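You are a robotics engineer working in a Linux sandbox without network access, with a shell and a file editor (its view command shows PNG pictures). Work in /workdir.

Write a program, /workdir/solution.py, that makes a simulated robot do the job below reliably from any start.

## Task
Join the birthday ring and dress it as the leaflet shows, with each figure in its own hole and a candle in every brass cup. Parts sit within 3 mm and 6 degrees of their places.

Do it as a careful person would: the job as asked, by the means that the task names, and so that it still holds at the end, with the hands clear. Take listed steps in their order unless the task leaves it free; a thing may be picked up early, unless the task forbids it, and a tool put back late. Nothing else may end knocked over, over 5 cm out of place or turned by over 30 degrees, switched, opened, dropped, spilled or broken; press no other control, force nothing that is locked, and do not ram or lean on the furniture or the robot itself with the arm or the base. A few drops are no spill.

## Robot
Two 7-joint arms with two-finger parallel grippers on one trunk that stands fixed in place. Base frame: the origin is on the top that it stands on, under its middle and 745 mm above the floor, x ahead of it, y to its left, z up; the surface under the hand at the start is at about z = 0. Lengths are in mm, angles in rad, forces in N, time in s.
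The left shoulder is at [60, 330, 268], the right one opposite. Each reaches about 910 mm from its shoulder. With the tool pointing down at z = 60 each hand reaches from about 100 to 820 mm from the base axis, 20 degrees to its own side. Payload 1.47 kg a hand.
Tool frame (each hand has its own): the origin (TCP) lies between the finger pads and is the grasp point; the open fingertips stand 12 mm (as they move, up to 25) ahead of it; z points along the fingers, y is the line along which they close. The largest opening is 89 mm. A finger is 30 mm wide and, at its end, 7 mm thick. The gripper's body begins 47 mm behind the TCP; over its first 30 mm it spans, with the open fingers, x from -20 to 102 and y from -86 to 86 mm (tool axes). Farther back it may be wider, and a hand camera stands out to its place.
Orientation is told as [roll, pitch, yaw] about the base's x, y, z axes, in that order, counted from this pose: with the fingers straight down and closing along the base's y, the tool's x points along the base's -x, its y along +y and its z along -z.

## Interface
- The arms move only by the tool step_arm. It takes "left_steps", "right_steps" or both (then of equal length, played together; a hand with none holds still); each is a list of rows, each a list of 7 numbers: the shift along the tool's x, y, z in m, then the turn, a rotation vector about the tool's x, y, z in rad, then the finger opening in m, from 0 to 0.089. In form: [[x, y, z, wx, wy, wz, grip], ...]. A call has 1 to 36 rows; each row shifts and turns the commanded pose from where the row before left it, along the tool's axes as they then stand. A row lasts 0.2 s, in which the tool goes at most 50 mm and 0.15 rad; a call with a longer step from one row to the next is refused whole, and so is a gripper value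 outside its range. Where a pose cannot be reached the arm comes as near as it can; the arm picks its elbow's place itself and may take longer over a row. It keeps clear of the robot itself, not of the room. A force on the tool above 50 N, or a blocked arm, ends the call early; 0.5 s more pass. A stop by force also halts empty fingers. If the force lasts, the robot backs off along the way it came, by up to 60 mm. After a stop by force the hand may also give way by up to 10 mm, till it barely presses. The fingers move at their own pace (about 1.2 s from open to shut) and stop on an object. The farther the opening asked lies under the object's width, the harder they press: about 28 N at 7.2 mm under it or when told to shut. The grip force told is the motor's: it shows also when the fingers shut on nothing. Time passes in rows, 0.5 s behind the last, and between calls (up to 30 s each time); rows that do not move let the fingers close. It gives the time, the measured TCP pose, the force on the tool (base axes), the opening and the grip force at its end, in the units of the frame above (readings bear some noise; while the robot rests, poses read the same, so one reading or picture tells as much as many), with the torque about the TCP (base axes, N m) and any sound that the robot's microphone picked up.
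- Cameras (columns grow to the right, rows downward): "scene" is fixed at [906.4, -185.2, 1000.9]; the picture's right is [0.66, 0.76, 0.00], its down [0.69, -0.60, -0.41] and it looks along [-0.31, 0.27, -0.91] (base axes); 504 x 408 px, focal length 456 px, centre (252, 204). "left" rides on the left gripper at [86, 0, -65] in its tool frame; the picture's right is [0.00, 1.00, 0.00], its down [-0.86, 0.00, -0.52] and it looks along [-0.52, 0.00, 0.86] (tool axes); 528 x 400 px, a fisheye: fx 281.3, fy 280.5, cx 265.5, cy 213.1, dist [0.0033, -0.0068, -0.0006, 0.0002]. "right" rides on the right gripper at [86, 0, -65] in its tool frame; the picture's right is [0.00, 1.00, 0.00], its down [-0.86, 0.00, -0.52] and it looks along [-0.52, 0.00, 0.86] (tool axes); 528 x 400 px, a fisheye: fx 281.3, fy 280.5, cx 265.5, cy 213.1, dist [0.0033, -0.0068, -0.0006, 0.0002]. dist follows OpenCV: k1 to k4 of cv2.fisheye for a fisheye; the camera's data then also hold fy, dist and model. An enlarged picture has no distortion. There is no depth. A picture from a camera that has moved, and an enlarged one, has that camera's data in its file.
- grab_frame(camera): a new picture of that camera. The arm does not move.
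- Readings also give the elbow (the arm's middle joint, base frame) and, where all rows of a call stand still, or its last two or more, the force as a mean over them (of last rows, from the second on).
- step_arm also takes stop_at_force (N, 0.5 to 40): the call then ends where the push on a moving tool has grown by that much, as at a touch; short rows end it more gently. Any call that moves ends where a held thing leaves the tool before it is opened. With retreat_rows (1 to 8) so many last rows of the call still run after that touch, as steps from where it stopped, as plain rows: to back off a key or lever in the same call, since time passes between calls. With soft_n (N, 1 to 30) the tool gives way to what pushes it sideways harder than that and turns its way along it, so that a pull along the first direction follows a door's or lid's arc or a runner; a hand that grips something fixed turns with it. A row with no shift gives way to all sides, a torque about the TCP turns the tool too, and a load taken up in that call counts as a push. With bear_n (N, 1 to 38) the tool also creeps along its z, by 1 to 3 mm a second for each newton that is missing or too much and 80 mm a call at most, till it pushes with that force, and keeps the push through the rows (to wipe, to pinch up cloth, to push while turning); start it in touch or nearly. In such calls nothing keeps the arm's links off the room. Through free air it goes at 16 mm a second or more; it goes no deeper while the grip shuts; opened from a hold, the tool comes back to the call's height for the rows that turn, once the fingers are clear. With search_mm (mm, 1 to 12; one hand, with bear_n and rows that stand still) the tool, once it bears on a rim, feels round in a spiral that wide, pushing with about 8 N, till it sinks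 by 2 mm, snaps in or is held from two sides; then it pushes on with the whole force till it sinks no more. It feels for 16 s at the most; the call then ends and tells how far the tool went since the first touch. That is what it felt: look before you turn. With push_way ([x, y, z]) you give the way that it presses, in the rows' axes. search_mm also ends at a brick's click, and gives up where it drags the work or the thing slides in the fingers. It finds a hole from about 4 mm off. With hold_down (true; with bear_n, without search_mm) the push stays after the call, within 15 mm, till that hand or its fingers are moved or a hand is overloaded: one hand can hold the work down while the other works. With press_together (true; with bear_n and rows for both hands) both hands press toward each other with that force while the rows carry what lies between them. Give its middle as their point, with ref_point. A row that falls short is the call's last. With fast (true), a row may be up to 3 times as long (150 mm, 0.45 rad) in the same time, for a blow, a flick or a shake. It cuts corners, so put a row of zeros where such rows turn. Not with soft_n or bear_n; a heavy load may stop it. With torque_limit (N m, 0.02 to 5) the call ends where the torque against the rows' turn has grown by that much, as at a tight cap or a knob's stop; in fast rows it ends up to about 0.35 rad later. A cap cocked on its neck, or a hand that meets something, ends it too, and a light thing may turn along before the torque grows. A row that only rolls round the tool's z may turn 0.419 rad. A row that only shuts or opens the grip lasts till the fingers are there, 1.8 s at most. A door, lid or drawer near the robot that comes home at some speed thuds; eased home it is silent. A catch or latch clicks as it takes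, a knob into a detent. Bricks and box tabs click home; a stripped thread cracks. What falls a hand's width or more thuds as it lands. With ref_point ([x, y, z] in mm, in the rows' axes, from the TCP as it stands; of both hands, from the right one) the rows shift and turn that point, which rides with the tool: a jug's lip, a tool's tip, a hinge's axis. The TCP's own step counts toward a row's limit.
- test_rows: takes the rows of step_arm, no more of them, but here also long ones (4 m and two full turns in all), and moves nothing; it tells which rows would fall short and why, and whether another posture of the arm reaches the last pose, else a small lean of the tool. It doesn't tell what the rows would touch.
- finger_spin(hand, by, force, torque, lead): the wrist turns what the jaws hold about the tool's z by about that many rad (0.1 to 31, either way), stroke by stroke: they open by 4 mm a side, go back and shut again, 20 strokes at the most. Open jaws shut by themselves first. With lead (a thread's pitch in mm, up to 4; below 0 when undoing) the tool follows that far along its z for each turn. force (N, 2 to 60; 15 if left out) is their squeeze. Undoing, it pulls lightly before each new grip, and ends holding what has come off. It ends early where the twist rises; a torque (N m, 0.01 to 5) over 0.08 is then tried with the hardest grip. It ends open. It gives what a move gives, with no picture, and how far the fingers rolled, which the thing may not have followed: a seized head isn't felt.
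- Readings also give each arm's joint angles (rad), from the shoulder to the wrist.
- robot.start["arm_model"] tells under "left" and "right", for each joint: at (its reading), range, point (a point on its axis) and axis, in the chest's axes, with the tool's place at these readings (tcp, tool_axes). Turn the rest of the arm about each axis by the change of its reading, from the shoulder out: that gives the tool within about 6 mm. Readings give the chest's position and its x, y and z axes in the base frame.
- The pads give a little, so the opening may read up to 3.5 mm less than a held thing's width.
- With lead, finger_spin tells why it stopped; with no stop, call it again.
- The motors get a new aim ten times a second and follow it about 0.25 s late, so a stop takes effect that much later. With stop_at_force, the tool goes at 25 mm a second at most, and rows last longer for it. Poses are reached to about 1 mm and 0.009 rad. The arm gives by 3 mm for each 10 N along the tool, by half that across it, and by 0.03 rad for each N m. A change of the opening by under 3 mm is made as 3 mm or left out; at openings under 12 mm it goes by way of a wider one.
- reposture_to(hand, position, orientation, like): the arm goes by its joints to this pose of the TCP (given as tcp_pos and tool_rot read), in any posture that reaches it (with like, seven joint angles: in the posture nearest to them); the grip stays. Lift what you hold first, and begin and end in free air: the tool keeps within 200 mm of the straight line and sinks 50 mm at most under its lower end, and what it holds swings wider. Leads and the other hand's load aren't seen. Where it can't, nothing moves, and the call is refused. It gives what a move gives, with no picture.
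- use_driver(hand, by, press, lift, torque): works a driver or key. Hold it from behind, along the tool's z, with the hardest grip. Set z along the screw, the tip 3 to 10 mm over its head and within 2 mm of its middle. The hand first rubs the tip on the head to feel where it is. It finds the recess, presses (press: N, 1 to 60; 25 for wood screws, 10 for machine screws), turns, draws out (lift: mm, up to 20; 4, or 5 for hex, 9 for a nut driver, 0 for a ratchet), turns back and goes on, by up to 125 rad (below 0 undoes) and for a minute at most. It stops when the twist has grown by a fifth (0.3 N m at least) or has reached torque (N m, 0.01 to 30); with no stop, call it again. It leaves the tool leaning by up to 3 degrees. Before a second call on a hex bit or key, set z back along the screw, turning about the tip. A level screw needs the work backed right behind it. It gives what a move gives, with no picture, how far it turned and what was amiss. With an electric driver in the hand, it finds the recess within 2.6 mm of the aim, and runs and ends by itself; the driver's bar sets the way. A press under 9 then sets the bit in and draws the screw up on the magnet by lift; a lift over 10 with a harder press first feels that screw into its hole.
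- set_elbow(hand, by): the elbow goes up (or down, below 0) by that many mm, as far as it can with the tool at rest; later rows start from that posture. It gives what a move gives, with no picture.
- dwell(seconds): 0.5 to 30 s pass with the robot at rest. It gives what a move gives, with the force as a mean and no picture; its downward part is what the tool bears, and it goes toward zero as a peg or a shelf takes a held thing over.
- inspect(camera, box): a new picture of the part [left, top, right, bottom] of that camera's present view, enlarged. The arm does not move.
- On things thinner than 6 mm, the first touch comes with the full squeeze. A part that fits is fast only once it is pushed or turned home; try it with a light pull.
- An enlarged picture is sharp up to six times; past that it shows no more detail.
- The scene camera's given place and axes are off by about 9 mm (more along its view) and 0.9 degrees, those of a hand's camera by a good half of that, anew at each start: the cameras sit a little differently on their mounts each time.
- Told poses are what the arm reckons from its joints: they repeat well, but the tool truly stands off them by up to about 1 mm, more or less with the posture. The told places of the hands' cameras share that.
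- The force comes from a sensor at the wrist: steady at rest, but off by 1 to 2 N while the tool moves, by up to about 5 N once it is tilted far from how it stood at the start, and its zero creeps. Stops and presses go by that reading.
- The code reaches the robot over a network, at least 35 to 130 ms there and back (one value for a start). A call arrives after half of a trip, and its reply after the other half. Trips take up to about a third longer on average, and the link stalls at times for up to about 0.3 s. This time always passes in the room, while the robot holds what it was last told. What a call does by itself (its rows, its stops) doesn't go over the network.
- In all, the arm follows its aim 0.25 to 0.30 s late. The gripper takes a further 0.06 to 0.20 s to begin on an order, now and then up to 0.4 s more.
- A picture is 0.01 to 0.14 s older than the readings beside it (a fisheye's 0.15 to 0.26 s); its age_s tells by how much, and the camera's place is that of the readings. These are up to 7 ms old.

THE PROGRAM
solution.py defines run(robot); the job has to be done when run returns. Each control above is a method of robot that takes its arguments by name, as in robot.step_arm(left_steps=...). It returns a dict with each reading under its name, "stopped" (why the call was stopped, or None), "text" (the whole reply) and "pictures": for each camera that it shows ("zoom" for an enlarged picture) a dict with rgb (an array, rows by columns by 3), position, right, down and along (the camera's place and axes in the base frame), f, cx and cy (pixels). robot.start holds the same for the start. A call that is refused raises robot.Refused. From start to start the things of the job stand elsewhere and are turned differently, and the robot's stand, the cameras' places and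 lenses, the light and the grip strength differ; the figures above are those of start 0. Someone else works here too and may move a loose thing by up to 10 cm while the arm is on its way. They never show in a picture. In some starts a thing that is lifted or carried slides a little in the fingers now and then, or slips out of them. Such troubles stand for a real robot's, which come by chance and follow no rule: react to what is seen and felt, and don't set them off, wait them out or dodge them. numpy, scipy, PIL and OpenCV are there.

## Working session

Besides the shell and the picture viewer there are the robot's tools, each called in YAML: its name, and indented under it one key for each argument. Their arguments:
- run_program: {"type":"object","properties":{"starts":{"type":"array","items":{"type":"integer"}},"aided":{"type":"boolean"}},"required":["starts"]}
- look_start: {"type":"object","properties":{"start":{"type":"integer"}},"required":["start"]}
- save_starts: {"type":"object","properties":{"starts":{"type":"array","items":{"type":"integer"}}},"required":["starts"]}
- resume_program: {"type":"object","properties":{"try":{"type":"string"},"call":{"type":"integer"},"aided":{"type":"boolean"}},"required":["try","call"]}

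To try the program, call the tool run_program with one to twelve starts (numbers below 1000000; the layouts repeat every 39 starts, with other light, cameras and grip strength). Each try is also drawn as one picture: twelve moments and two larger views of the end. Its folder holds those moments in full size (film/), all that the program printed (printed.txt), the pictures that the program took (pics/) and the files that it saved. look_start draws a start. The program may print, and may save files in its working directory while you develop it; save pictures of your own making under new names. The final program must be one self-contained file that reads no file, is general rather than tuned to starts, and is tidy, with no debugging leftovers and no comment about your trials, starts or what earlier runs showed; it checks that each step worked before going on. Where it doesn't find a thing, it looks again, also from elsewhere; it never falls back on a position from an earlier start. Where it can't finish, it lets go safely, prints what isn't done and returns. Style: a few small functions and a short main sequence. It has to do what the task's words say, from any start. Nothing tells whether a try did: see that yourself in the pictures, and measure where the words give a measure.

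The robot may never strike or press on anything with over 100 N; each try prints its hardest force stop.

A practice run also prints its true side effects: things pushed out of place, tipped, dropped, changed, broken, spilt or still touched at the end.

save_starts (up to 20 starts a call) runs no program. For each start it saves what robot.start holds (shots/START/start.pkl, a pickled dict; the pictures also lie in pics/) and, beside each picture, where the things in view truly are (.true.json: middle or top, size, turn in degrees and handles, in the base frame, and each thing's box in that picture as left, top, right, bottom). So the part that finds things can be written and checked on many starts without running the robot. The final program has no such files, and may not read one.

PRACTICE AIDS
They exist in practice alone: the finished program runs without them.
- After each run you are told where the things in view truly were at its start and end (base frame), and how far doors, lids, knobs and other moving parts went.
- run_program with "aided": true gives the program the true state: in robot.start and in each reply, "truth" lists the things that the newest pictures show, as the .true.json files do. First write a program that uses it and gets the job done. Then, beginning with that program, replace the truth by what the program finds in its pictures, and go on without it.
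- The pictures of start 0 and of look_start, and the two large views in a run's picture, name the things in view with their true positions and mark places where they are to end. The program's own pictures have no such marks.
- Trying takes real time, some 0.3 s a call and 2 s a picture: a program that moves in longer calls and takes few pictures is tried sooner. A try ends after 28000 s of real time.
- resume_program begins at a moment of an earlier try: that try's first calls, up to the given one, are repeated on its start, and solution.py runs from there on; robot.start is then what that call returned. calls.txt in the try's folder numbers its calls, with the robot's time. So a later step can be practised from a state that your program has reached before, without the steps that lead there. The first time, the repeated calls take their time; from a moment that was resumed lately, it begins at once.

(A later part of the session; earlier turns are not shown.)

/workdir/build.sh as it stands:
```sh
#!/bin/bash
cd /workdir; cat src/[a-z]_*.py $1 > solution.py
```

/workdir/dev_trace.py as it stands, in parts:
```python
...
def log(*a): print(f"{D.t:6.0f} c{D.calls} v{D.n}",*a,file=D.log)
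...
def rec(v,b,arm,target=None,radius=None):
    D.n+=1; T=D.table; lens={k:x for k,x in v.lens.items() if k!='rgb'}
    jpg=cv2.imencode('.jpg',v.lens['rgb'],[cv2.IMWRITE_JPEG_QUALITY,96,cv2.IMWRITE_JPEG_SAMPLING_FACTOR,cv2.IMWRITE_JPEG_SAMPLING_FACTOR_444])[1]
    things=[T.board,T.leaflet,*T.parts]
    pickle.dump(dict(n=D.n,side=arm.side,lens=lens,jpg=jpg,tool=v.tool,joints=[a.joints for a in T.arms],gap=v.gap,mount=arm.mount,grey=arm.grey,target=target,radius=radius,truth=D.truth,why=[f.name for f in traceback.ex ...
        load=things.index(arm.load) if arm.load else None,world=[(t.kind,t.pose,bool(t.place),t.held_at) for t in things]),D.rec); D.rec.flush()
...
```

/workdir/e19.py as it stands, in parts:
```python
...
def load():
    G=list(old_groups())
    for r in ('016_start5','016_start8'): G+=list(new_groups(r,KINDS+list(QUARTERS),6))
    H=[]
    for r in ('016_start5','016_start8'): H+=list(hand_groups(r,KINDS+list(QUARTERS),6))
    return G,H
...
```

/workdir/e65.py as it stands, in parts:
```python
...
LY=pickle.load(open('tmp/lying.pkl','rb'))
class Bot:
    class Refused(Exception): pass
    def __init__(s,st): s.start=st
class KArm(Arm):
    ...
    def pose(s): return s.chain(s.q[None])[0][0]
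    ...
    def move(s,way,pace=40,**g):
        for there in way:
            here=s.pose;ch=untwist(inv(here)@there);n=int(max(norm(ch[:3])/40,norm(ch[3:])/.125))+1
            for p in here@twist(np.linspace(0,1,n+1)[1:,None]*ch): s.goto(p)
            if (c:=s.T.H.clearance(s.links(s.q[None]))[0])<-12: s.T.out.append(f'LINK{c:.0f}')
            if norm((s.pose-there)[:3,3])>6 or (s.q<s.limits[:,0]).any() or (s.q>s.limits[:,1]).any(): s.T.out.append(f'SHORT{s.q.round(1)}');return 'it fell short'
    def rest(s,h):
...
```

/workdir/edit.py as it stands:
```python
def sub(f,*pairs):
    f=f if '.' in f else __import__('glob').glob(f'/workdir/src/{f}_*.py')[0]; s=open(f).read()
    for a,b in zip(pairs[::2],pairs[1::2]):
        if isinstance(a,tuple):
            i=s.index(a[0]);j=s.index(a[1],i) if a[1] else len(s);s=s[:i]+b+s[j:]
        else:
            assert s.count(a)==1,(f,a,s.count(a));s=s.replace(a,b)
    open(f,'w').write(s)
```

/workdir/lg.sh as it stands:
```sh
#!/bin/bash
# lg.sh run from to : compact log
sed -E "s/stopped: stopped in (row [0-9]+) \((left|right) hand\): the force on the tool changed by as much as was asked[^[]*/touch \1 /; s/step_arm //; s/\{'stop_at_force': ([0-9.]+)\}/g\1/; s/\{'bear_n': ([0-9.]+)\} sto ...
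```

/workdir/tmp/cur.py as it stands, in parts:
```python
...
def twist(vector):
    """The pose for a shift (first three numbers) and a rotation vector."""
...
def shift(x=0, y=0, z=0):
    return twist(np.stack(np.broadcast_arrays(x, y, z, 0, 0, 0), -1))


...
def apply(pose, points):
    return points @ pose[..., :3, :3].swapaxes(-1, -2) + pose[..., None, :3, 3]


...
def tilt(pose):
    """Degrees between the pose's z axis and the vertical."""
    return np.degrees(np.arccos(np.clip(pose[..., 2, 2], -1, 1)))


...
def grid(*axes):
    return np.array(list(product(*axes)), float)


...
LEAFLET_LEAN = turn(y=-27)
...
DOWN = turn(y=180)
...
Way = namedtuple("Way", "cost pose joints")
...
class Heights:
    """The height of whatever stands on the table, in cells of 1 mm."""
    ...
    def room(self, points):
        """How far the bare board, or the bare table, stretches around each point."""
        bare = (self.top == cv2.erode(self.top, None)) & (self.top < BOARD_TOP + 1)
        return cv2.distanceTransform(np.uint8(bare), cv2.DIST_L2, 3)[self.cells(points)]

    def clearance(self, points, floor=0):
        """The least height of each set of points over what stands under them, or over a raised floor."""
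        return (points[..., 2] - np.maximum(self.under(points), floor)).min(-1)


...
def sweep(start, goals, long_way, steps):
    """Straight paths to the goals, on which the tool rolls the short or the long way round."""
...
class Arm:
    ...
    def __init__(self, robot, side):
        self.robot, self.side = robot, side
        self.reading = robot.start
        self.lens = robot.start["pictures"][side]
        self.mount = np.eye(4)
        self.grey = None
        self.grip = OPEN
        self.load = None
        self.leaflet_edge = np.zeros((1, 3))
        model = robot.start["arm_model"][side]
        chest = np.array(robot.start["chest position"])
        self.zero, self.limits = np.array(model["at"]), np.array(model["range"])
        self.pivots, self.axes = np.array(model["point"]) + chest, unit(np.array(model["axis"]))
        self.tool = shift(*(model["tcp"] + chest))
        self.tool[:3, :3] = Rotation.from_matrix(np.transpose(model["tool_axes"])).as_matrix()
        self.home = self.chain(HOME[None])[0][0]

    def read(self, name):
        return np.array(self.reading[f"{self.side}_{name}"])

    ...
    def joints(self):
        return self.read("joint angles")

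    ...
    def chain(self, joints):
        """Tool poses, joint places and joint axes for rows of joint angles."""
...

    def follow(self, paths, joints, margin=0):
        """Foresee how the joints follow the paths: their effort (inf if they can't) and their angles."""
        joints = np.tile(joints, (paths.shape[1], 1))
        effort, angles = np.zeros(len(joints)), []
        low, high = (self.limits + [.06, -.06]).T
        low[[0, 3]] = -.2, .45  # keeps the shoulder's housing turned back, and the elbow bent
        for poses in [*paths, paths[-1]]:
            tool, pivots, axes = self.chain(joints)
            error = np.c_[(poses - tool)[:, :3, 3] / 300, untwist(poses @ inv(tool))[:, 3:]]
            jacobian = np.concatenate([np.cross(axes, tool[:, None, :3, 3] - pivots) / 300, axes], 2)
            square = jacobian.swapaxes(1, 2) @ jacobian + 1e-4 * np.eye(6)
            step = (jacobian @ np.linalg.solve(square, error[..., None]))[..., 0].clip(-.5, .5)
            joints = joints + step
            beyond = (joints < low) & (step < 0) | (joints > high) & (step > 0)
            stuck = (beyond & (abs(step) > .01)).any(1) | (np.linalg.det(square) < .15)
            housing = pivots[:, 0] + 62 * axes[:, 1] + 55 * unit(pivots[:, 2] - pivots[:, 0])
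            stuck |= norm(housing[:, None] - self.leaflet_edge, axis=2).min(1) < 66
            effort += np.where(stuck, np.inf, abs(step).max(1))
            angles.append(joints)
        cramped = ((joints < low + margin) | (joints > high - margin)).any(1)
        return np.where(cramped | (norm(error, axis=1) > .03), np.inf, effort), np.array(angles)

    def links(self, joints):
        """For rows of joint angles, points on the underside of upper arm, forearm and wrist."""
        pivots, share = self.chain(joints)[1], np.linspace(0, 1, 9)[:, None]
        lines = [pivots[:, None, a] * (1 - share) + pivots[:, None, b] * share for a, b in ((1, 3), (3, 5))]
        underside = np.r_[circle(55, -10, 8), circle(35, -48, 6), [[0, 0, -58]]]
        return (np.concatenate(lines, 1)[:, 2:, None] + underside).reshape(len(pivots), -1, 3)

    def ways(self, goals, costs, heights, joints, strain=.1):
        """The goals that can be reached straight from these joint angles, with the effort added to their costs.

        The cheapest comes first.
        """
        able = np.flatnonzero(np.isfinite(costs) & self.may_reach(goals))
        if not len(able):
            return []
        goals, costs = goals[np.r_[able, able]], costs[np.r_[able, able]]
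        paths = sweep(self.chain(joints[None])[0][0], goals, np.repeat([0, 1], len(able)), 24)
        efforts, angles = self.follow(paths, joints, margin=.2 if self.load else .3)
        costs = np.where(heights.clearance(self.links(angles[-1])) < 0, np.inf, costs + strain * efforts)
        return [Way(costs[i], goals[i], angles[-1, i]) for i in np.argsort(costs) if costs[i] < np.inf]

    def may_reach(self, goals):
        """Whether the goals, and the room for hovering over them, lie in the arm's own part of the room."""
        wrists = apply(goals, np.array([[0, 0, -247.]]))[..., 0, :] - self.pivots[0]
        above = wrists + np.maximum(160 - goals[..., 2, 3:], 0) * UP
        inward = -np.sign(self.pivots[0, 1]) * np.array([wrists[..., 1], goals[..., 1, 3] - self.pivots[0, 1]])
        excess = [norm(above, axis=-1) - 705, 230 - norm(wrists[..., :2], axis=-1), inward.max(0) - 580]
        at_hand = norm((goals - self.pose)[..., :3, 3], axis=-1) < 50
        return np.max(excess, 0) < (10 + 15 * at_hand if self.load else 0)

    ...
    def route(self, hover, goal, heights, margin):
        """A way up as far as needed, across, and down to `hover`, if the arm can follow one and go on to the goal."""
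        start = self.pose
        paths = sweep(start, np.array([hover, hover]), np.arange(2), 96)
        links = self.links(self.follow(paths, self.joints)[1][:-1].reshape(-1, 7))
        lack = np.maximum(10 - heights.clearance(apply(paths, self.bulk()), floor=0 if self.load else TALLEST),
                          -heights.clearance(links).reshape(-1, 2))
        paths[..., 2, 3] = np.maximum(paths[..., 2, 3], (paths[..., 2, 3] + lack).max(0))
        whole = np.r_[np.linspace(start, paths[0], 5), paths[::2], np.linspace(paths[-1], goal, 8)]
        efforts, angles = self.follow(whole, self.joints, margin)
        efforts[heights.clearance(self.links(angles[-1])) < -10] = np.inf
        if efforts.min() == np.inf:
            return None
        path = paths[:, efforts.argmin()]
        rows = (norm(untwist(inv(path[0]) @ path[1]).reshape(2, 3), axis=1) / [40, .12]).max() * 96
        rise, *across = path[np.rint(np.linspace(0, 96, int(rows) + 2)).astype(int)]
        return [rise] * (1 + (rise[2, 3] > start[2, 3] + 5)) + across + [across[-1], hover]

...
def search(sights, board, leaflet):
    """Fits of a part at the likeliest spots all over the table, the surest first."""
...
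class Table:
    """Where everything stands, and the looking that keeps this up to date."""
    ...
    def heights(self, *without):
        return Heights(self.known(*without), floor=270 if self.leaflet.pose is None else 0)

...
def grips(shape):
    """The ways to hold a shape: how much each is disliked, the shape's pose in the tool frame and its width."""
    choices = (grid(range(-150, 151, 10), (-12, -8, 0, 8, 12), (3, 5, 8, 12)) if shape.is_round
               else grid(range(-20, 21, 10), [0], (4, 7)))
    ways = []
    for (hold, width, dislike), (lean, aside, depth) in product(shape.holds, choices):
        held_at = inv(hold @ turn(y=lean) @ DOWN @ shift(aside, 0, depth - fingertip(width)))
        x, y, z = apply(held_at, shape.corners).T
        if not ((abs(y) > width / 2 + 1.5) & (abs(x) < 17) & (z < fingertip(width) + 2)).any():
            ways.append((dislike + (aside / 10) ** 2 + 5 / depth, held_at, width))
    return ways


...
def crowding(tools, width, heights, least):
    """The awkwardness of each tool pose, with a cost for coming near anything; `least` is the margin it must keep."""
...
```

run_program:
  starts: [409,416]
  aided: true

```text
start 409: the program ran to its end; ended at 1817 s after 800 calls; force stops 0; side effects: none; picture: runs/036_start409/film.png
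truly, at the start (base frame, mm): yellow ring quarter middle [519.0, -265.0, 19.0], turned 90.0 degrees; red ring quarter middle [686.0, -278.0, 18.0], turned 70.0 degrees; blue ring quarter middle [409.0, -218.0, 19.0], turned -123.0 degrees; brass candle cup middle [711.0, -31.0, 14.0], turned -85.0 degrees; brass candle cup middle [652.0, 198.0, 23.0], turned 80.0 degrees; brass candle cup middle [535.0, 158.0, 24.0], turned -144.0 degrees; brass candle cup middle [650.0, 334.0, 14.0], turned 53.0 degrees; birthday candle middle [420.0, 94.0, 49.0], turned 90.0 degrees; birthday candle middle [420.0, 148.0, 49.0], turned 90.0 degrees; birthday candle middle [420.0, 202.0, 49.0], turned 90.0 degrees; birthday candle middle [420.0, 256.0, 49.0], turned 90.0 degrees; turned toadstool figure middle [514.0, 334.0, 29.0], turned 96.0 degrees; turned fir figure middle [668.0, -96.0, 44.0], turned -149.0 degrees; turned acorn figure middle [466.0, 352.0, 14.0], turned 14.0 degrees; turned gnome figure middle [551.0, 267.0, 45.0], turned 149.0 degrees; green ring quarter middle [425.0, -50.0, 19.0], turned 90.0 degrees
truly, at the end (base frame, mm): yellow ring quarter middle [497.0, -120.0, 19.0], turned -180.0 degrees; red ring quarter middle [566.0, -49.0, 19.0], turned -89.0 degrees; blue ring quarter middle [495.0, 21.0, 19.0], turned 0.0 degrees; brass candle cup middle [467.0, -124.0, 31.0], turned 38.0 degrees; brass candle cup middle [570.0, -79.0, 31.0], turned 36.0 degrees; brass candle cup middle [423.0, -20.0, 31.0], turned -173.0 degrees; brass candle cup middle [525.0, 24.0, 31.0], turned -6.0 degrees; birthday candle middle [423.0, -19.0, 71.0], turned 89.0 degrees; birthday candle middle [467.0, -124.0, 71.0], turned 73.0 degrees; birthday candle middle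 [570.0, -80.0, 71.0], turned 64.0 degrees; birthday candle middle [525.0, 24.0, 71.0], turned 64.0 degrees; turned toadstool figure middle [423.0, -80.0, 46.0], turned 23.0 degrees; turned fir figure middle [527.0, -123.0, 52.0], turned -172.0 degrees; turned acorn figure middle [568.0, -19.0, 47.0], turned 143.0 degrees; turned gnome figure middle [465.0, 24.0, 53.0], turned 116.0 degrees
Setback: the acorn is not where it was.

start 416: the program ran to its end; ended at 2457 s after 1041 calls; force stops 0; side effects: none; picture: runs/036_start416/film.png
truly, at the start (base frame, mm): yellow ring quarter middle [469.0, -265.0, 19.0], turned 90.0 degrees; red ring quarter middle [598.0, -309.0, 19.0], turned -81.0 degrees; blue ring quarter middle [341.0, -365.0, 19.0], turned -41.0 degrees; brass candle cup middle [640.0, -116.0, 14.0], turned 11.0 degrees; brass candle cup middle [397.0, 329.0, 14.0], turned -137.0 degrees; brass candle cup middle [459.0, 333.0, 14.0], turned 97.0 degrees; brass candle cup middle [593.0, 336.0, 14.0], turned 123.0 degrees; birthday candle middle [370.0, 94.0, 49.0], turned 90.0 degrees; birthday candle middle [369.0, 147.0, 49.0], turned 91.0 degrees; birthday candle middle [370.0, 202.0, 49.0], turned 90.0 degrees; birthday candle middle [370.0, 256.0, 49.0], turned 90.0 degrees; turned toadstool figure middle [504.0, 184.0, 38.0], turned 179.0 degrees; turned fir figure middle [481.0, 60.0, 44.0], turned 125.0 degrees; turned acorn figure middle [419.0, 224.0, 39.0], turned 68.0 degrees; turned gnome figure middle [395.0, 159.0, 29.0], turned -1.0 degrees; birthday ring leaflet middle [185.0, -36.0, 133.0], turned 85.0 degrees
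truly, at the end (base frame, mm): yellow ring quarter middle [444.0, -119.0, 19.0], turned 180.0 degrees; red ring quarter middle [515.0, -49.0, 19.0], turned -91.0 degrees; blue ring quarter middle [445.0, 22.0, 19.0], turned 0.0 degrees; brass candle cup middle [371.0, -18.0, 31.0], turned 66.0 degrees; brass candle cup middle [413.0, -122.0, 31.0], turned -153.0 degrees; brass candle cup middle [517.0, -79.0, 31.0], turned 96.0 degrees; brass candle cup middle [475.0, 25.0, 31.0], turned 71.0 degrees; birthday candle middle [371.0, -18.0, 71.0], turned 88.0 degrees; birthday candle middle [414.0, -122.0, 71.0], turned 100.0 degrees; birthday candle middle [517.0, -80.0, 71.0], turned 112.0 degrees; birthday candle middle [475.0, 25.0, 71.0], turned 70.0 degrees; turned toadstool figure middle [371.0, -79.0, 46.0], turned 131.0 degrees; turned fir figure middle [474.0, -121.0, 52.0], turned 133.0 degrees; turned acorn figure middle [518.0, -19.0, 47.0], turned 26.0 degrees; turned gnome figure middle [415.0, 25.0, 53.0], turned 48.0 degrees
Setback: the cup has slipped.
Setback: there is no way to set the gnome down.
Setback: the gnome has slipped.
Setback: the gnome has slipped.
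```

```bash
cd /workdir; grep -n "advance gnome" runs/036_start416/log.txt | head -1; n=$(grep -n "advance gnome" runs/036_start416/log.txt | head -1 | cut -d: -f1); W=210 ./lg.sh 036_start416 $n $((n+75)) | grep -v "ring 3\|survey\|ring 1"; tail -n +42 tmp/e65_a.txt | grep -E '!!|FAIL|SHORT|LINK' | cut -c1-300; wc -l tmp/e65_a.txt
```

```text
137:  1363 c597 v151 == advance gnome blue
 1363 c597 v151 == advance gnome blue
 1396 c609 v154 locate gnome [428.5,158.4,16.4] t69 h13.9 q=0.91 [err [-0.2,-0.2,0.1] T70]
 1396 c609 v154 no plan gnome 24 limit inf 1s
 1396 c609 v154 move_aside
 1396 c609 v154 no plan gnome 80 limit inf 3s
 1396 c609 v154 plan gnome 80 left cost 2.4 lean 21 phi -90 w25.0 d[ 5. 0. 22.] 1s
 1418 c618 v155 took gnome [0,-0.2,0,0,0,0] q=0.77 gap 25.2
 1418 c618 v155 set_down
 1428 c622 v156 load [-0.6,-0.6,-0.7,0,-0.2,-0.3] s=0.71 gap 25.2 [err [-0.2,-0.4,-0.4] T93]
 1432 c624 v156 g3 touch row 11 [590.4,-76.7,40.2] [-0.1,0,1.1] 25.2 
 1434 c626 v156 == advance gnome blue
 1464 c638 v159 locate gnome [590.5,-98.0,23.0] t93 h89.7 q=0.92 [err [-0.2,0.9,0] T94]
 1464 c638 v159 plan gnome 24 left cost 16.2 lean 23 phi 70 w22.4 d[ 1. 0. 37.] 1s
 1464 c638 v159 move_aside
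 1464 c638 v159 plan gnome 80 right cost 11.1 lean 33 phi 60 w25.0 d[-3. 0. 20.] 2s
 1464 c638 v159 no plan gnome 80 limit 0 0s
 1484 c646 v160 took gnome [-0.2,0.1,0,0,0,0] q=0.85 gap 25.2
 1484 c646 v160 set_down
 1500 c650 v161 load [0.8,-0.2,0.7,0.5,-0.1,0.8] s=0.78 gap 25.2 [err [-0.2,-0.6,-0.1] T1]
 1500 c650 v161 !! SETBACK in best_tool there is no way to set the gnome down q=0.85
 1500 c650 v161 put_away
 1518 c653 v161 g3 touch row 13 [375.1,-316.4,40.5] [0.3,0.1,0.9] 25.2 
 1627 c691 v175 find gnome [373.5,-349.9,22.2] t92 h-90.9 [err [-0.2,1.1,-0.3] T94]
 1650 c702 v178 == advance gnome blue
 1671 c712 v181 locate gnome [373.9,-350.4,23.7] t94 h93.8 q=0.93 [err [0.1,0.5,0.2] T94]
 1671 c712 v181 plan gnome 24 right cost 13.0 lean 34 phi 60 w22.4 d[ 1. 0. 41.] 2s
 1671 c712 v181 move_aside
 1671 c712 v181 no plan gnome 80 limit 4 0s
 1671 c712 v181 no plan gnome 80 limit -7 0s
 1671 c712 v181 no plan gnome 80 limit -21 0s
 1688 c720 v182 took gnome [-0.1,0.3,0,0,0,0] q=0.85 gap 22.0
 1690 c721 v182 {} stopped: stopped in row 5 (right hand): the held thing left the tool; the commanded pose is now the measured one [373.7,-295.2,125.5] [0.4,-0.4,0.3] 0.0 
 1690 c721 v182 !! SETBACK in step the gnome has slipped q=0.85
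 1798 c758 v196 find gnome [371.1,-318.7,23.5] t94 h-79.8 [err [-0.5,0.9,-0.1] T94]
 1818 c768 v199 == advance gnome blue
 1839 c778 v202 locate gnome [371.4,-319.5,24.1] t94 h-118.5 q=0.93 [err [-0.3,0.1,0.5] T94]
 1839 c778 v202 plan gnome 24 right cost 13.0 lean 34 phi 60 w22.4 d[ 1. 0. 41.] 2s
 1839 c778 v202 move_aside
 1839 c778 v202 no plan gnome 80 limit 4 0s
 1839 c778 v202 no plan gnome 80 limit -7 0s
 1839 c778 v202 no plan gnome 80 limit -21 0s
 1858 c786 v203 took gnome [0,0.3,0,0,0,0] q=0.87 gap 22.0
 1860 c787 v203 {} stopped: stopped in row 11 (right hand): the held thing left the tool; the commanded pose is now the measured one [363.9,-239.2,152.5] [1.1,-0.4,0.2] 0.0 
 1860 c787 v203 !! SETBACK in step the gnome has slipped q=0.87
 1966 c822 v217 find gnome [405.4,-270.4,24.5] t94 h-52.4 [err [0.6,0.6,1.3] T94]
 1992 c832 v220 == advance gnome blue
 2021 c842 v223 locate gnome [404.7,-270.9,24.4] t94 h-41.1 q=0.94 [err [-0.1,0,1.0] T94]
 2021 c842 v223 plan gnome 24 right cost 14.2 lean 34 phi 60 w22.4 d[-3. 0. 38.] 2s
 2021 c842 v223 move_aside
 2021 c842 v223 no plan gnome 80 limit 5 0s
 2021 c842 v223 no plan gnome 80 limit -6 0s
 2021 c842 v223 no plan gnome 80 limit -20 0s
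 2046 c852 v224 took gnome [-0.3,0.4,0,0,0,0] q=0.84 gap 22.9
 2055 c855 v225 load [0.9,-1.1,0.9,0,0,-0.2] s=0.63 gap 22.9 [err [-0.8,-0.9,1.2] T1]
 2056 c857 v226 lined up [427.0,8.7,67.4] lean 60 [0.9,0.6,-0.6,1.9,1.3,1.6,-2.6]
 2061 c859 v226 g4 touch row 13 [427.0,9.0,79.4] [0.8,0,0.5] 22.9 
 2063 c860 v226 bear7 [426.9,8.4,78.4] [-1.3,-2.3,6.8] 22.9 
 2065 c861 v226 bear7 [426.7,8.5,73.6] [0.8,0.2,0.3] 22.9 
 2067 c862 v226 bear7 [427.0,9.1,68.2] [0.5,-0.3,6.7] 22.9 
 2067 c862 v226 pressed True [0,0.4,0.8]
 2067 c862 v226 draw gnome blue skew 0.51 moved [0,0,0]
 2087 c873 v229 fills True gnome blue [-0.4,-0.8,0.8] t3 h-0.0 q=0.90 [err [0.3,0.7,0.9] T0]
 2087 c873 v229 == advance candle green
 2119 c885 v232 locate candle [369.8,94.0,9.4] t0 h69.7 q=0.90 [err [-0.2,0,-0.1] T0]
 2119 c885 v232 plan candle 24 left cost 0.7 lean 0 phi -0 w12.0 d[ 0. 0. 44.] 0s
 2136 c893 v233 took candle [0,-0.1,0,0,0,0] q=0.90 gap 12.8
 2140 c896 v234 load [0,0.4,0,0.1,0,0] s=0.78 gap 12.8 [err [0,-0.9,0.1] T0]
ok 3/1 63s via0 m-cup110@657,272>110L:5(10,10) m-cup110@645,29>63L:6(10,37) !!there is no way to take the fir m-fir100@462,-1>100R:14(23,23) fir100@582,-218R:11(60,40)
ok 4/1 120s via0 m-fir0@489,-256>0R:1(0,0) m-can0@470,-6>0R:1(0,0) m-cup0@676,-60>0R:1(0,0) m-can0@470,48>0L:1(0,0) !!there is no way to take the blue quarter m-blu0@547,-93>0R:10(3,3) toa75@382,156L:8(5,70) m-gno112@733,166>93L:5(2,17) gno93@702,38R:11(53,40)
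ok 10/1 133s via0 m-fir0@547,88>0R:1(0,0) m-red0@685,-17>0R:3(0,0) m-can0@470,144>0L:1(0,0) !!there is no way to take the cup m-cup110@578,15>110L:7(10,10) m-cup110@701,100>63R:7(40,7) m-fir0@668,-122>0R:1(0,0) !!there is no way to take the cup m-cup110@566,-29>110R:7(1,1) m-cup110@688,-30>63L:7(30,
ok 11/1 78s via0 m-fir0@440,131>0L:1(0,0) m-can0@370,194>0L:1(0,0) m-toa0@415,255>0L:1(0,0) m-can0@370,248>0L:1(0,0) !!there is no way to take the blue quarter m-blu0@428,97>0R:11(2,2) m-cup110@606,76>63L:6(10,37)
ok 14/1 81s via0 m-cup0@614,21>0L:1(0,0) m-gno0@607,169>0L:1(0,0) !!there is no way to take the cup m-cup110@683,147>110L:6(8,6) m-cup110@697,206>63L:9(30,17) cup63@705,196L:8(13,50)
ok 17/1 114s via0 m-can0@470,144>0L:1(0,0) m-fir0@658,66>0L:1(0,0) !!there is no way to take the blue quarter m-blu0@515,62>0R:13(3,3) m-cup63@746,237>0L:10(26,60) m-cup110@539,-14>63R:7(40,7) cup63@596,-312R:8(13,50) gno94@552,427L:11(34,60) !!there is no way to take the candle m-can90@334,249>90L:
FAIL 18/1 152s via0 m-fir0@495,21>0R:1(0,0) !!the left hand did not get there: there is no way m-cup110@448,427>63L:6(10,37) cup63@648,2R:7(53,10) aco84@565,286L:10(28,60) !!there is no way to take the candle !!there is no way to take the candle !!there is no way to take the candle !!there is no way
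ok 19/1 120s via0 m-can0@420,94>0L:1(0,0) m-cup7@535,158>0L:2(7,0) m-can0@420,148>0L:1(0,0) !!there is no way to take the blue quarter m-blu0@512,2>0L:13(0,0) m-cup110@711,-31>110R:5(10,10) m-cup110@629,-157>63R:8(10,37) cup63@622,-220R:8(13,50) m-cup110@583,346>63L:7(10,37) cup63@573,412L:8(13,50) 
ok 20/1 113s via0 m-cup111@763,-145>110R:4(9,10) m-cup110@692,-180>63R:6(10,37) cup63@688,-215R:8(13,50) m-fir73@587,25>0L:8(35,40) m-can0@470,-6>0R:1(0,0) !!there is no way to take the cup m-cup110@582,-144>110R:8(20,6) m-cup110@671,-291>63R:6(10,37) cup63@690,-252R:8(13,50)
ok 22/1 86s via0 m-fir100@618,7>0R:10(60,40) m-can0@470,94>0L:1(0,0) m-can0@470,148>0L:1(0,0) !!there is no way to take the blue quarter m-blu0@556,-15>0R:13(3,3) !!there is no way to take the cup m-cup110@577,-34>110L:7(3,3) m-cup110@689,30>63R:7(20,27) cup63@605,-229R:10(18,50)
ok 34/1 99s via0 m-fir0@403,-159>0L:1(0,0) m-cup0@442,7>0L:1(0,0) m-gno93@452,-36>93L:3(3,3) gno93@589,18R:14(63,30) m-can0@370,202>0L:1(0,0) !!there is no way to take the candle m-can90@466,-69>90R:8(2,2) can90@400,-294R:10(40,50) !!there is no way to take the candle m-can90@379,293>90L:8(3,3) can9
ok 0/2 100s via0 m-fir0@519,32>0L:1(0,0) m-toa75@648,-111>0R:5(25,50) m-can0@420,202>0L:1(0,0) m-can0@420,256>0L:1(0,0) m-can0@420,148>0L:1(0,0) m-can0@420,94>0L:1(0,0) m-fir0@612,35>0L:1(0,0) !!there is no way to take the cup m-cup110@470,226>110L:5(4,4) m-cup110@547,401>63L:9(18,37) cup63@556,294L
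ok 1/2 89s via0 m-can0@370,144>0L:1(0,0) m-can0@370,198>0L:1(0,0) !!there is no way to take the blue quarter m-blu0@465,35>0L:13(2,2) !!there is no way to take the cup m-cup110@409,7>110L:7(2,2) m-cup110@576,-55>63R:7(40,7) cup63@585,-120L:7(53,10) m-cup63@408,395>0L:7(13,50) m-can0@370,306>0L:1(0,0
ok 2/2 67s via0 m-cup0@486,-111>0L:1(0,0) m-can0@420,144>0L:1(0,0) m-cup0@459,207>0L:2(0,0) m-can0@420,198>0L:1(0,0) !!there is no way to take the blue quarter m-blu0@497,47>0L:11(6,6) m-can0@420,306>0L:1(0,0) aco84@387,308L:9(46,40)
ok 3/2 73s via0 m-fir100@616,47>100L:1(0,0) fir100@641,54R:11(60,40) m-can0@420,252>0L:1(0,0) m-can0@464,321>0L:1(0,0) !!there is no way to take the candle !!there is no way to take the candle !!there is no way to take the candle m-can90@339,231>90L:13(14,5) can90@632,51R:13(50,40)
ok 6/2 69s via0 m-cup0@498,34>0L:1(0,0) m-can0@420,94>0L:1(0,0) m-gno0@480,159>0L:2(0,0) m-can0@420,148>0R:1(0,0) !!there is no way to take the blue quarter m-blu0@495,4>0L:9(2,2) m-cup110@507,-18>63R:8(10,37) cup63@428,-365R:8(13,50) m-aco84@525,-48>84R:7(15,4) aco84@555,-356R:7(54,30)
86 tmp/e65_a.txt
```

```bash
cd /workdir; cat > e66.py <<'EOF'
import glob,re,numpy as np
from collections import defaultdict
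HOLD={('toadstool',37):43,('fir',33.3):17,('fir',27.4):36.3,('fir',19.4):52.5,('gnome',25):22,('gnome',22.4):49,('acorn',30):40,('cup',19.5):22,('cup',29.5):14,('candle',12):56}
S=defaultdict(lambda:[0,0]);slips=[]
for d in sorted(glob.glob('runs/02[0-9]_*')+glob.glob('runs/03[0-9]_*')+glob.glob('runs/04[0-9]_*')):
    try: L=open(d+'/log.txt').read().splitlines()
    except: continue
    plans=[]
    for k,l in enumerate(L):
        if '== advance' in l: plans=[]
        m=re.search(r' plan (\w+) (\d+) \w+ cost ([\d.]+) lean (\d+) phi (-?\d+) w([\d.]+) d\[(.*)\]',l)
        if m: plans.append(m)
        if ' took ' in l:
            kind=l.split()[4];m=[p for p in plans if p[1]==kind][-1]
            nxt=[]
            for x in L[k+1:]:
                if ' took ' in x or '== advance' in x: break
                nxt.append(x)
            slip=any('has slipped' in x for x in nxt)
            w=float(m[6]);phi=np.radians(float(m[5]));dd=np.array(m[7].split(),float)
            if (kind,w) in HOLD:
                D=np.array([-dd[0],HOLD[kind,w]-dd[2]]);
                c=[(D@[s*np.sin(phi),np.cos(phi)],D@[np.cos(phi),-s*np.sin(phi)]) for s in (1,-1)]
                dep,asd=min(c,key=lambda c:min(abs(c[0]-x) for x in (3,5,8,12))+min(abs(abs(c[1])-x) for x in (0,8,12)))
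                key=(kind,w,min((3,5,8,12),key=lambda x:abs(x-dep)),min((0,8,12),key=lambda x:abs(x-abs(asd))))
            else: key=('quarter' if w==44 else 'pinch',w,int(dd[2]),0)
            S[key][0]+=1;S[key][1]+=slip
for k in sorted(S): print(k,S[k],end=' | ')
print()
for i,n in ((2,'depth'),(3,'aside')):
    t=defaultdict(lambda:np.zeros(2,int))
    for k in S:
        if k[0] not in('quarter','pinch'): t[k[i]]+=S[k]
    print(n,{k:v.tolist() for k,v in sorted(t.items())})
EOF
python e66.py
```

```text
Traceback (most recent call last):
  File "/workdir/e66.py", line 14, in <module>
    kind=l.split()[4];m=[p for p in plans if p[1]==kind][-1]
                        ~~~~~~~~~~~~~~~~~~~~~~~~~~~~~~~~^^^^
IndexError: list index out of range
```

```bash
cd /workdir; cat > e67.py <<'EOF'
from e65 import *
import re
def recs(run):
    f=open(f'runs/{run}/rec.pkl','rb');R=[]
    try:
        while 1: d=pickle.load(f);d.pop('jpg');R.append(d)
    except EOFError: return R
def table_of(run,d):
    s=int(run.split('start')[1])%39
    T=Table(Bot(pickle.load(open(f'shots/{s}/start.pkl','rb'))));T.out=[];T.rests=0
    for t,(k,p,pl,h) in zip([T.board,T.leaflet,*T.parts],d['world']): t.pose=p;t.held_at=h
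    for a,q in zip(T.arms,d['joints']):
        a.__class__=KArm;a.q=q;a.gap=d['gap'];a.T=T;a.leaflet_edge=apply(T.leaflet.pose@LEAFLET_LEAN,grid([0],range(-210,211,20),[297]))
    T.H=Heights([T.board,T.leaflet])
    return T
if __name__=='__main__':
    run='036_start416';R=recs(run);d=R[160];e=R[161];T=table_of(run,d);a=T.arms[1];p=[T.board,T.leaflet,*T.parts][d['load']];a.load=p;a.grip=0
    goal=shift(z=-16)@d['tool']@p.held_at;new=e['world'][d['load']][3];H=T.heights()
    print(a.q.round(2),d['tool'][:3,3],a.pose[:3,3],tilt(d['tool']@DOWN))
    for h in (p.held_at,p.held_at@twist([.8,-.2,.7,.009,0,.014])):
        t=(goal@inv(h))[None]
        print(crowding(t,25.2,H,-1),a.may_reach(t),[w.cost for w in a.ways(t,np.zeros(1),H,a.q)],bool(a.route(shift(z=32)@t[0],t[0],H,0)))
        ef,an=a.follow(sweep(a.pose,t,np.zeros(1),24),a.q,0);print(ef,an[-1].round(2),H.clearance(a.links(an[-1])))
EOF
python e67.py
```

```text
[ 0.97  1.16 -1.09  1.62  0.69  2.06  2.68] [ 396.7 -234.2   57.5] [ 396.88277004 -234.21424604   57.86637897] 59.931650740240414
[4.33695716] [ True] [] True
[0.02751392] [[ 0.96  1.18 -1.07  1.61  0.71  2.04  2.69]] [-1.06291915]
[5.16352939] [ True] [] True
[0.02906373] [[ 0.97  1.19 -1.07  1.62  0.72  2.04  2.7 ]] [-1.23246494]
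```

```bash
cd /workdir; python - <<'EOF'
from edit import sub
sub('e66.py',"kind=l.split()[4];m=[p for p in plans if p[1]==kind][-1]","kind=l.split()[4];m=[p for p in plans if p[1]==kind]\n            if not m: continue\n            m=m[-1]")
EOF
python e66.py
```

```text
('acorn', 30.0, 5, 0) [3, 0] | ('acorn', 30.0, 5, 8) [1, 0] | ('acorn', 30.0, 8, 0) [1, 0] | ('acorn', 30.0, 8, 8) [1, 0] | ('acorn', 30.0, 12, 0) [40, 2] | ('candle', 12.0, 3, 8) [1, 0] | ('candle', 12.0, 3, 12) [1, 0] | ('candle', 12.0, 8, 0) [1, 0] | ('candle', 12.0, 12, 0) [173, 0] | ('cup', 19.5, 3, 0) [8, 0] | ('cup', 19.5, 3, 8) [3, 0] | ('cup', 19.5, 3, 12) [1, 0] | ('cup', 19.5, 5, 0) [168, 2] | ('cup', 19.5, 5, 8) [12, 0] | ('cup', 19.5, 5, 12) [10, 0] | ('cup', 19.5, 8, 12) [1, 0] | ('cup', 29.5, 3, 8) [1, 0] | ('cup', 29.5, 5, 0) [1, 0] | ('cup', 29.5, 5, 8) [1, 0] | ('cup', 29.5, 5, 12) [1, 0] | ('fir', 27.4, 3, 8) [8, 0] | ('fir', 27.4, 3, 12) [1, 0] | ('fir', 27.4, 5, 8) [1, 0] | ('fir', 27.4, 5, 12) [1, 0] | ('fir', 27.4, 12, 0) [39, 0] | ('fir', 33.3, 3, 0) [1, 0] | ('fir', 33.3, 5, 0) [2, 0] | ('fir', 33.3, 8, 0) [1, 0] | ('fir', 33.3, 12, 0) [15, 0] | ('fir', 33.3, 12, 8) [1, 0] | ('gnome', 22.4, 3, 8) [3, 2] | ('gnome', 22.4, 5, 8) [2, 0] | ('gnome', 22.4, 5, 12) [4, 0] | ('gnome', 22.4, 8, 8) [1, 0] | ('gnome', 22.4, 8, 12) [1, 0] | ('gnome', 25.0, 3, 0) [2, 0] | ('gnome', 25.0, 5, 0) [39, 0] | ('pinch', 48.3, 8, 0) [1, 0] | ('quarter', 44.0, 5, 0) [147, 3] | ('quarter', 44.0, 8, 0) [16, 0] | ('toadstool', 37.0, 3, 0) [1, 0] | ('toadstool', 37.0, 5, 0) [1, 0] | ('toadstool', 37.0, 5, 12) [1, 0] | ('toadstool', 37.0, 8, 0) [1, 0] | ('toadstool', 37.0, 12, 0) [41, 0] | 
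depth {3: [31, 2], 5: [248, 2], 8: [8, 0], 12: [309, 2]}
aside {0: [538, 4], 8: [36, 2], 12: [22, 0]}
```

```bash
cd /workdir; grep -c . tmp/e65_a.txt; grep FAIL tmp/e65_a.txt | cut -c1-600; pkill -f e65.py; python - <<'EOF'
from edit import sub
sub('b',
'''        self.zero, self.limits = np.array(model["at"]), np.array(model["range"])
''','''        self.zero, (self.low, self.high) = np.array(model["at"]), np.add(model["range"], [.06, -.06]).T
        self.low[[0, 3]] = -.2, .45  # keeps the shoulder's housing turned back, and the elbow bent
''',
'def follow(self, paths, joints, margin=0):','def follow(self, paths, joints):',
'''        low, high = (self.limits + [.06, -.06]).T
        low[[0, 3]] = -.2, .45  # keeps the shoulder's housing turned back, and the elbow bent
''','',
'(joints < low) & (step < 0) | (joints > high) & (step > 0)','(joints < self.low) & (step < 0) | (joints > self.high) & (step > 0)',
'''        cramped = ((joints < low + margin) | (joints > high - margin)).any(1)
        return np.where(cramped | (norm(error, axis=1) > .03), np.inf, effort), np.array(angles)
''','''        return np.where(norm(error, axis=1) > .03, np.inf, effort), np.array(angles)
''',
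('    def ways(self','    def may_reach'),
'''    def cramped(self, joints, margin, heights, room):
        """For rows of joint angles, whether one is within a margin of its limits or the links lack that much room."""
        near_limit = (joints < self.low + margin) | (joints > self.high - margin)
        return near_limit.any(1) | (heights.clearance(self.links(joints)) < room)

    def ways(self, goals, costs, heights, joints, strain=.1):
        """The ways that lead straight from these joint angles to the goals, the cheapest first.

        Their effort is added to the goals' costs. Only a laden arm puts up with being cramped.
        """
        able = np.flatnonzero(np.isfinite(costs) & self.may_reach(goals))
        if not len(able):
            return []
        goals, costs = goals[np.r_[able, able]], costs[np.r_[able, able]]
        paths = sweep(self.chain(joints[None])[0][0], goals, np.repeat([0, 1], len(able)), 24)
        efforts, angles = self.follow(paths, joints)
        costs += strain * efforts + np.where(self.cramped(angles[-1], .3, heights, 0), 2 if self.load else np.inf, 0)
        return [Way(costs[i], goals[i], angles[-1, i]) for i in np.argsort(costs) if costs[i] < np.inf]

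''',
'''        efforts, angles = self.follow(whole, self.joints, margin)
        efforts[heights.clearance(self.links(angles[-1])) < -10] = np.inf''',
'''        efforts, angles = self.follow(whole, self.joints)
        efforts[self.cramped(angles[-1], margin, heights, -10)] = np.inf''')
sub('f',
'''            ways.append((dislike + (aside / 10) ** 2 + 5 / depth, held_at, width))''',
'''            at_pad_edge = min(depth, 15 - abs(aside)) < 4  # where a narrow rim is easily squeezed out
            ways.append((dislike * (1 + 2 * at_pad_edge) + (aside / 10) ** 2 + 5 / depth, held_at, width))''')
sub('e65.py','(s.q<s.limits[:,0]).any() or (s.q>s.limits[:,1]).any()',"(s.q<LIM[:,0]).any() or (s.q>LIM[:,1]).any()","class Bot:","LIM=np.array(pickle.load(open('shots/0/start.pkl','rb'))['arm_model']['left']['range'])\nclass Bot:")
EOF
grep -n "limits" src/*.py dev_trace.py | cut -c1-120; awk 'length>120' src/*.py; python e67.py 2>&1 | tail -2
(OMP_NUM_THREADS=1 OPENBLAS_NUM_THREADS=1 timeout 7000 python e65.py 0 2 > tmp/e65_b.txt 2>&1 &); sleep 120; cat tmp/e65_b.txt
```

```text
88
FAIL 18/1 152s via0 m-fir0@495,21>0R:1(0,0) !!the left hand did not get there: there is no way m-cup110@448,427>63L:6(10,37) cup63@648,2R:7(53,10) aco84@565,286L:10(28,60) !!there is no way to take the candle !!there is no way to take the candle !!there is no way to take the candle !!there is no way to take the candle !!there is no way to take the candle
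src/b_hand.py:158:        """For rows of joint angles, whether one is within a margin of its limits or the links lack th
          ~~~~~~~~^^^^^^^^^^^^^^^^^^^^^^^^^^^^^^^^^^^^^^
TypeError: Arm.follow() takes 3 positional arguments but 4 were given
ok 0/0 41s via0 m-fir0@519,32>0L:1(0,0)
ok 1/0 40s via0 m-cup63@408,395>0L:7(13,50)
ok 2/0 37s via0 m-cup0@486,-111>0L:1(0,0)
ok 3/0 34s via0 
```

```bash
cd /workdir; python - <<'EOF'
import pickle,numpy as np
W=pickle.load(open('tmp/w_18_1.pkl','rb'))['world']
for k,p,pl,h in W:
    if not pl: print(k,p[:3,3].round(),p[:3,2].round(2))
EOF
sleep 540; cut -c1-220 tmp/e65_b.txt | tail -n +5
```

```text
board [525. -50.   0.] [0. 0. 1.]
leaflet [330. -50.   0.] [0. 0. 1.]
candle [228. 216.   6.] [0.11 0.99 0.  ]
ok 4/0 59s via0 m-fir0@489,-256>0R:1(0,0) m-gno112@733,166>93L:4(14,17) gno93@683,410L:10(33,60)
ok 5/0 36s via0 
ok 6/0 40s via0 m-cup0@498,34>0L:1(0,0)
ok 7/0 52s via0 m-fir100@625,89>100L:2(10,10) m-cup63@745,131>0L:10(16,70) fir100@599,-146R:15(50,50)
ok 8/0 35s via0 m-cup0@565,-18>0R:1(0,0)
ok 9/0 30s via0 
ok 10/0 47s via0 m-fir0@547,88>0R:1(0,0) m-red0@685,-17>0R:2(0,0) m-cup63@646,384>0L:7(13,50)
ok 11/0 39s via0 m-fir0@440,131>0L:1(0,0)
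ok 12/0 30s via0 
ok 13/0 34s via0 fir51@290,52R:10(1,50)
ok 14/0 38s via0 m-cup0@614,21>0L:1(0,0)
ok 15/0 34s via0 m-red0@707,-92>0R:1(0,0)
ok 16/0 30s via0 
ok 17/0 42s via0 m-cup63@746,237>0L:12(26,60) m-gno94@552,427>0L:11(34,60)
ok 18/0 30s via0 m-fir0@495,21>0L:1(0,0)
ok 19/0 48s via0 m-cup110@711,-31>110R:6(10,10) m-cup110@625,-166>63R:8(10,37) cup63@621,-157R:8(3,60) aco84@466,351L:7(44,40)
ok 20/0 61s via0 m-cup111@763,-145>63R:8(41,7) cup63@666,-282R:7(53,10) m-cup107@687,250>63L:5(7,37) fir73@587,25L:8(43,30) m-gno94@528,270>93L:1(4,3) gno93@593,438L:11(33,60)
ok 21/0 31s via0 m-blu0@591,-27>0R:1(0,0)
ok 22/0 36s via0 m-fir100@618,7>0L:12(30,70)
ok 23/0 31s via0 m-cup0@538,-53>0R:1(0,0)
ok 24/0 34s via0 
ok 25/0 41s via0 m-cup107@597,302>63L:7(7,37) cup63@462,232L:13(26,60)
ok 26/0 45s via0 m-fir0@481,60>0L:1(0,0) m-gno70@396,160>93R:2(20,3) gno93@589,-250L:11(33,60)
ok 27/0 50s via0 m-gno60@563,416>0L:5(30,30) m-fir100@361,335>100L:3(15,0) fir100@475,-186R:11(60,40)
ok 28/0 35s via0 
ok 29/0 44s via0 m-cup63@696,-170>0R:9(14,60)
ok 30/0 38s via0 m-cup0@467,14>0L:1(0,0)
ok 31/0 35s via0 
ok 32/0 42s via0 m-blu0@633,-54>0L:1(0,0) fir56@333,-202L:7(26,30)
```

```bash
cd /workdir; ./build.sh dev_trace.py; python -c "import ast;ast.parse(open('solution.py').read())"
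```

```text
(no output)
```

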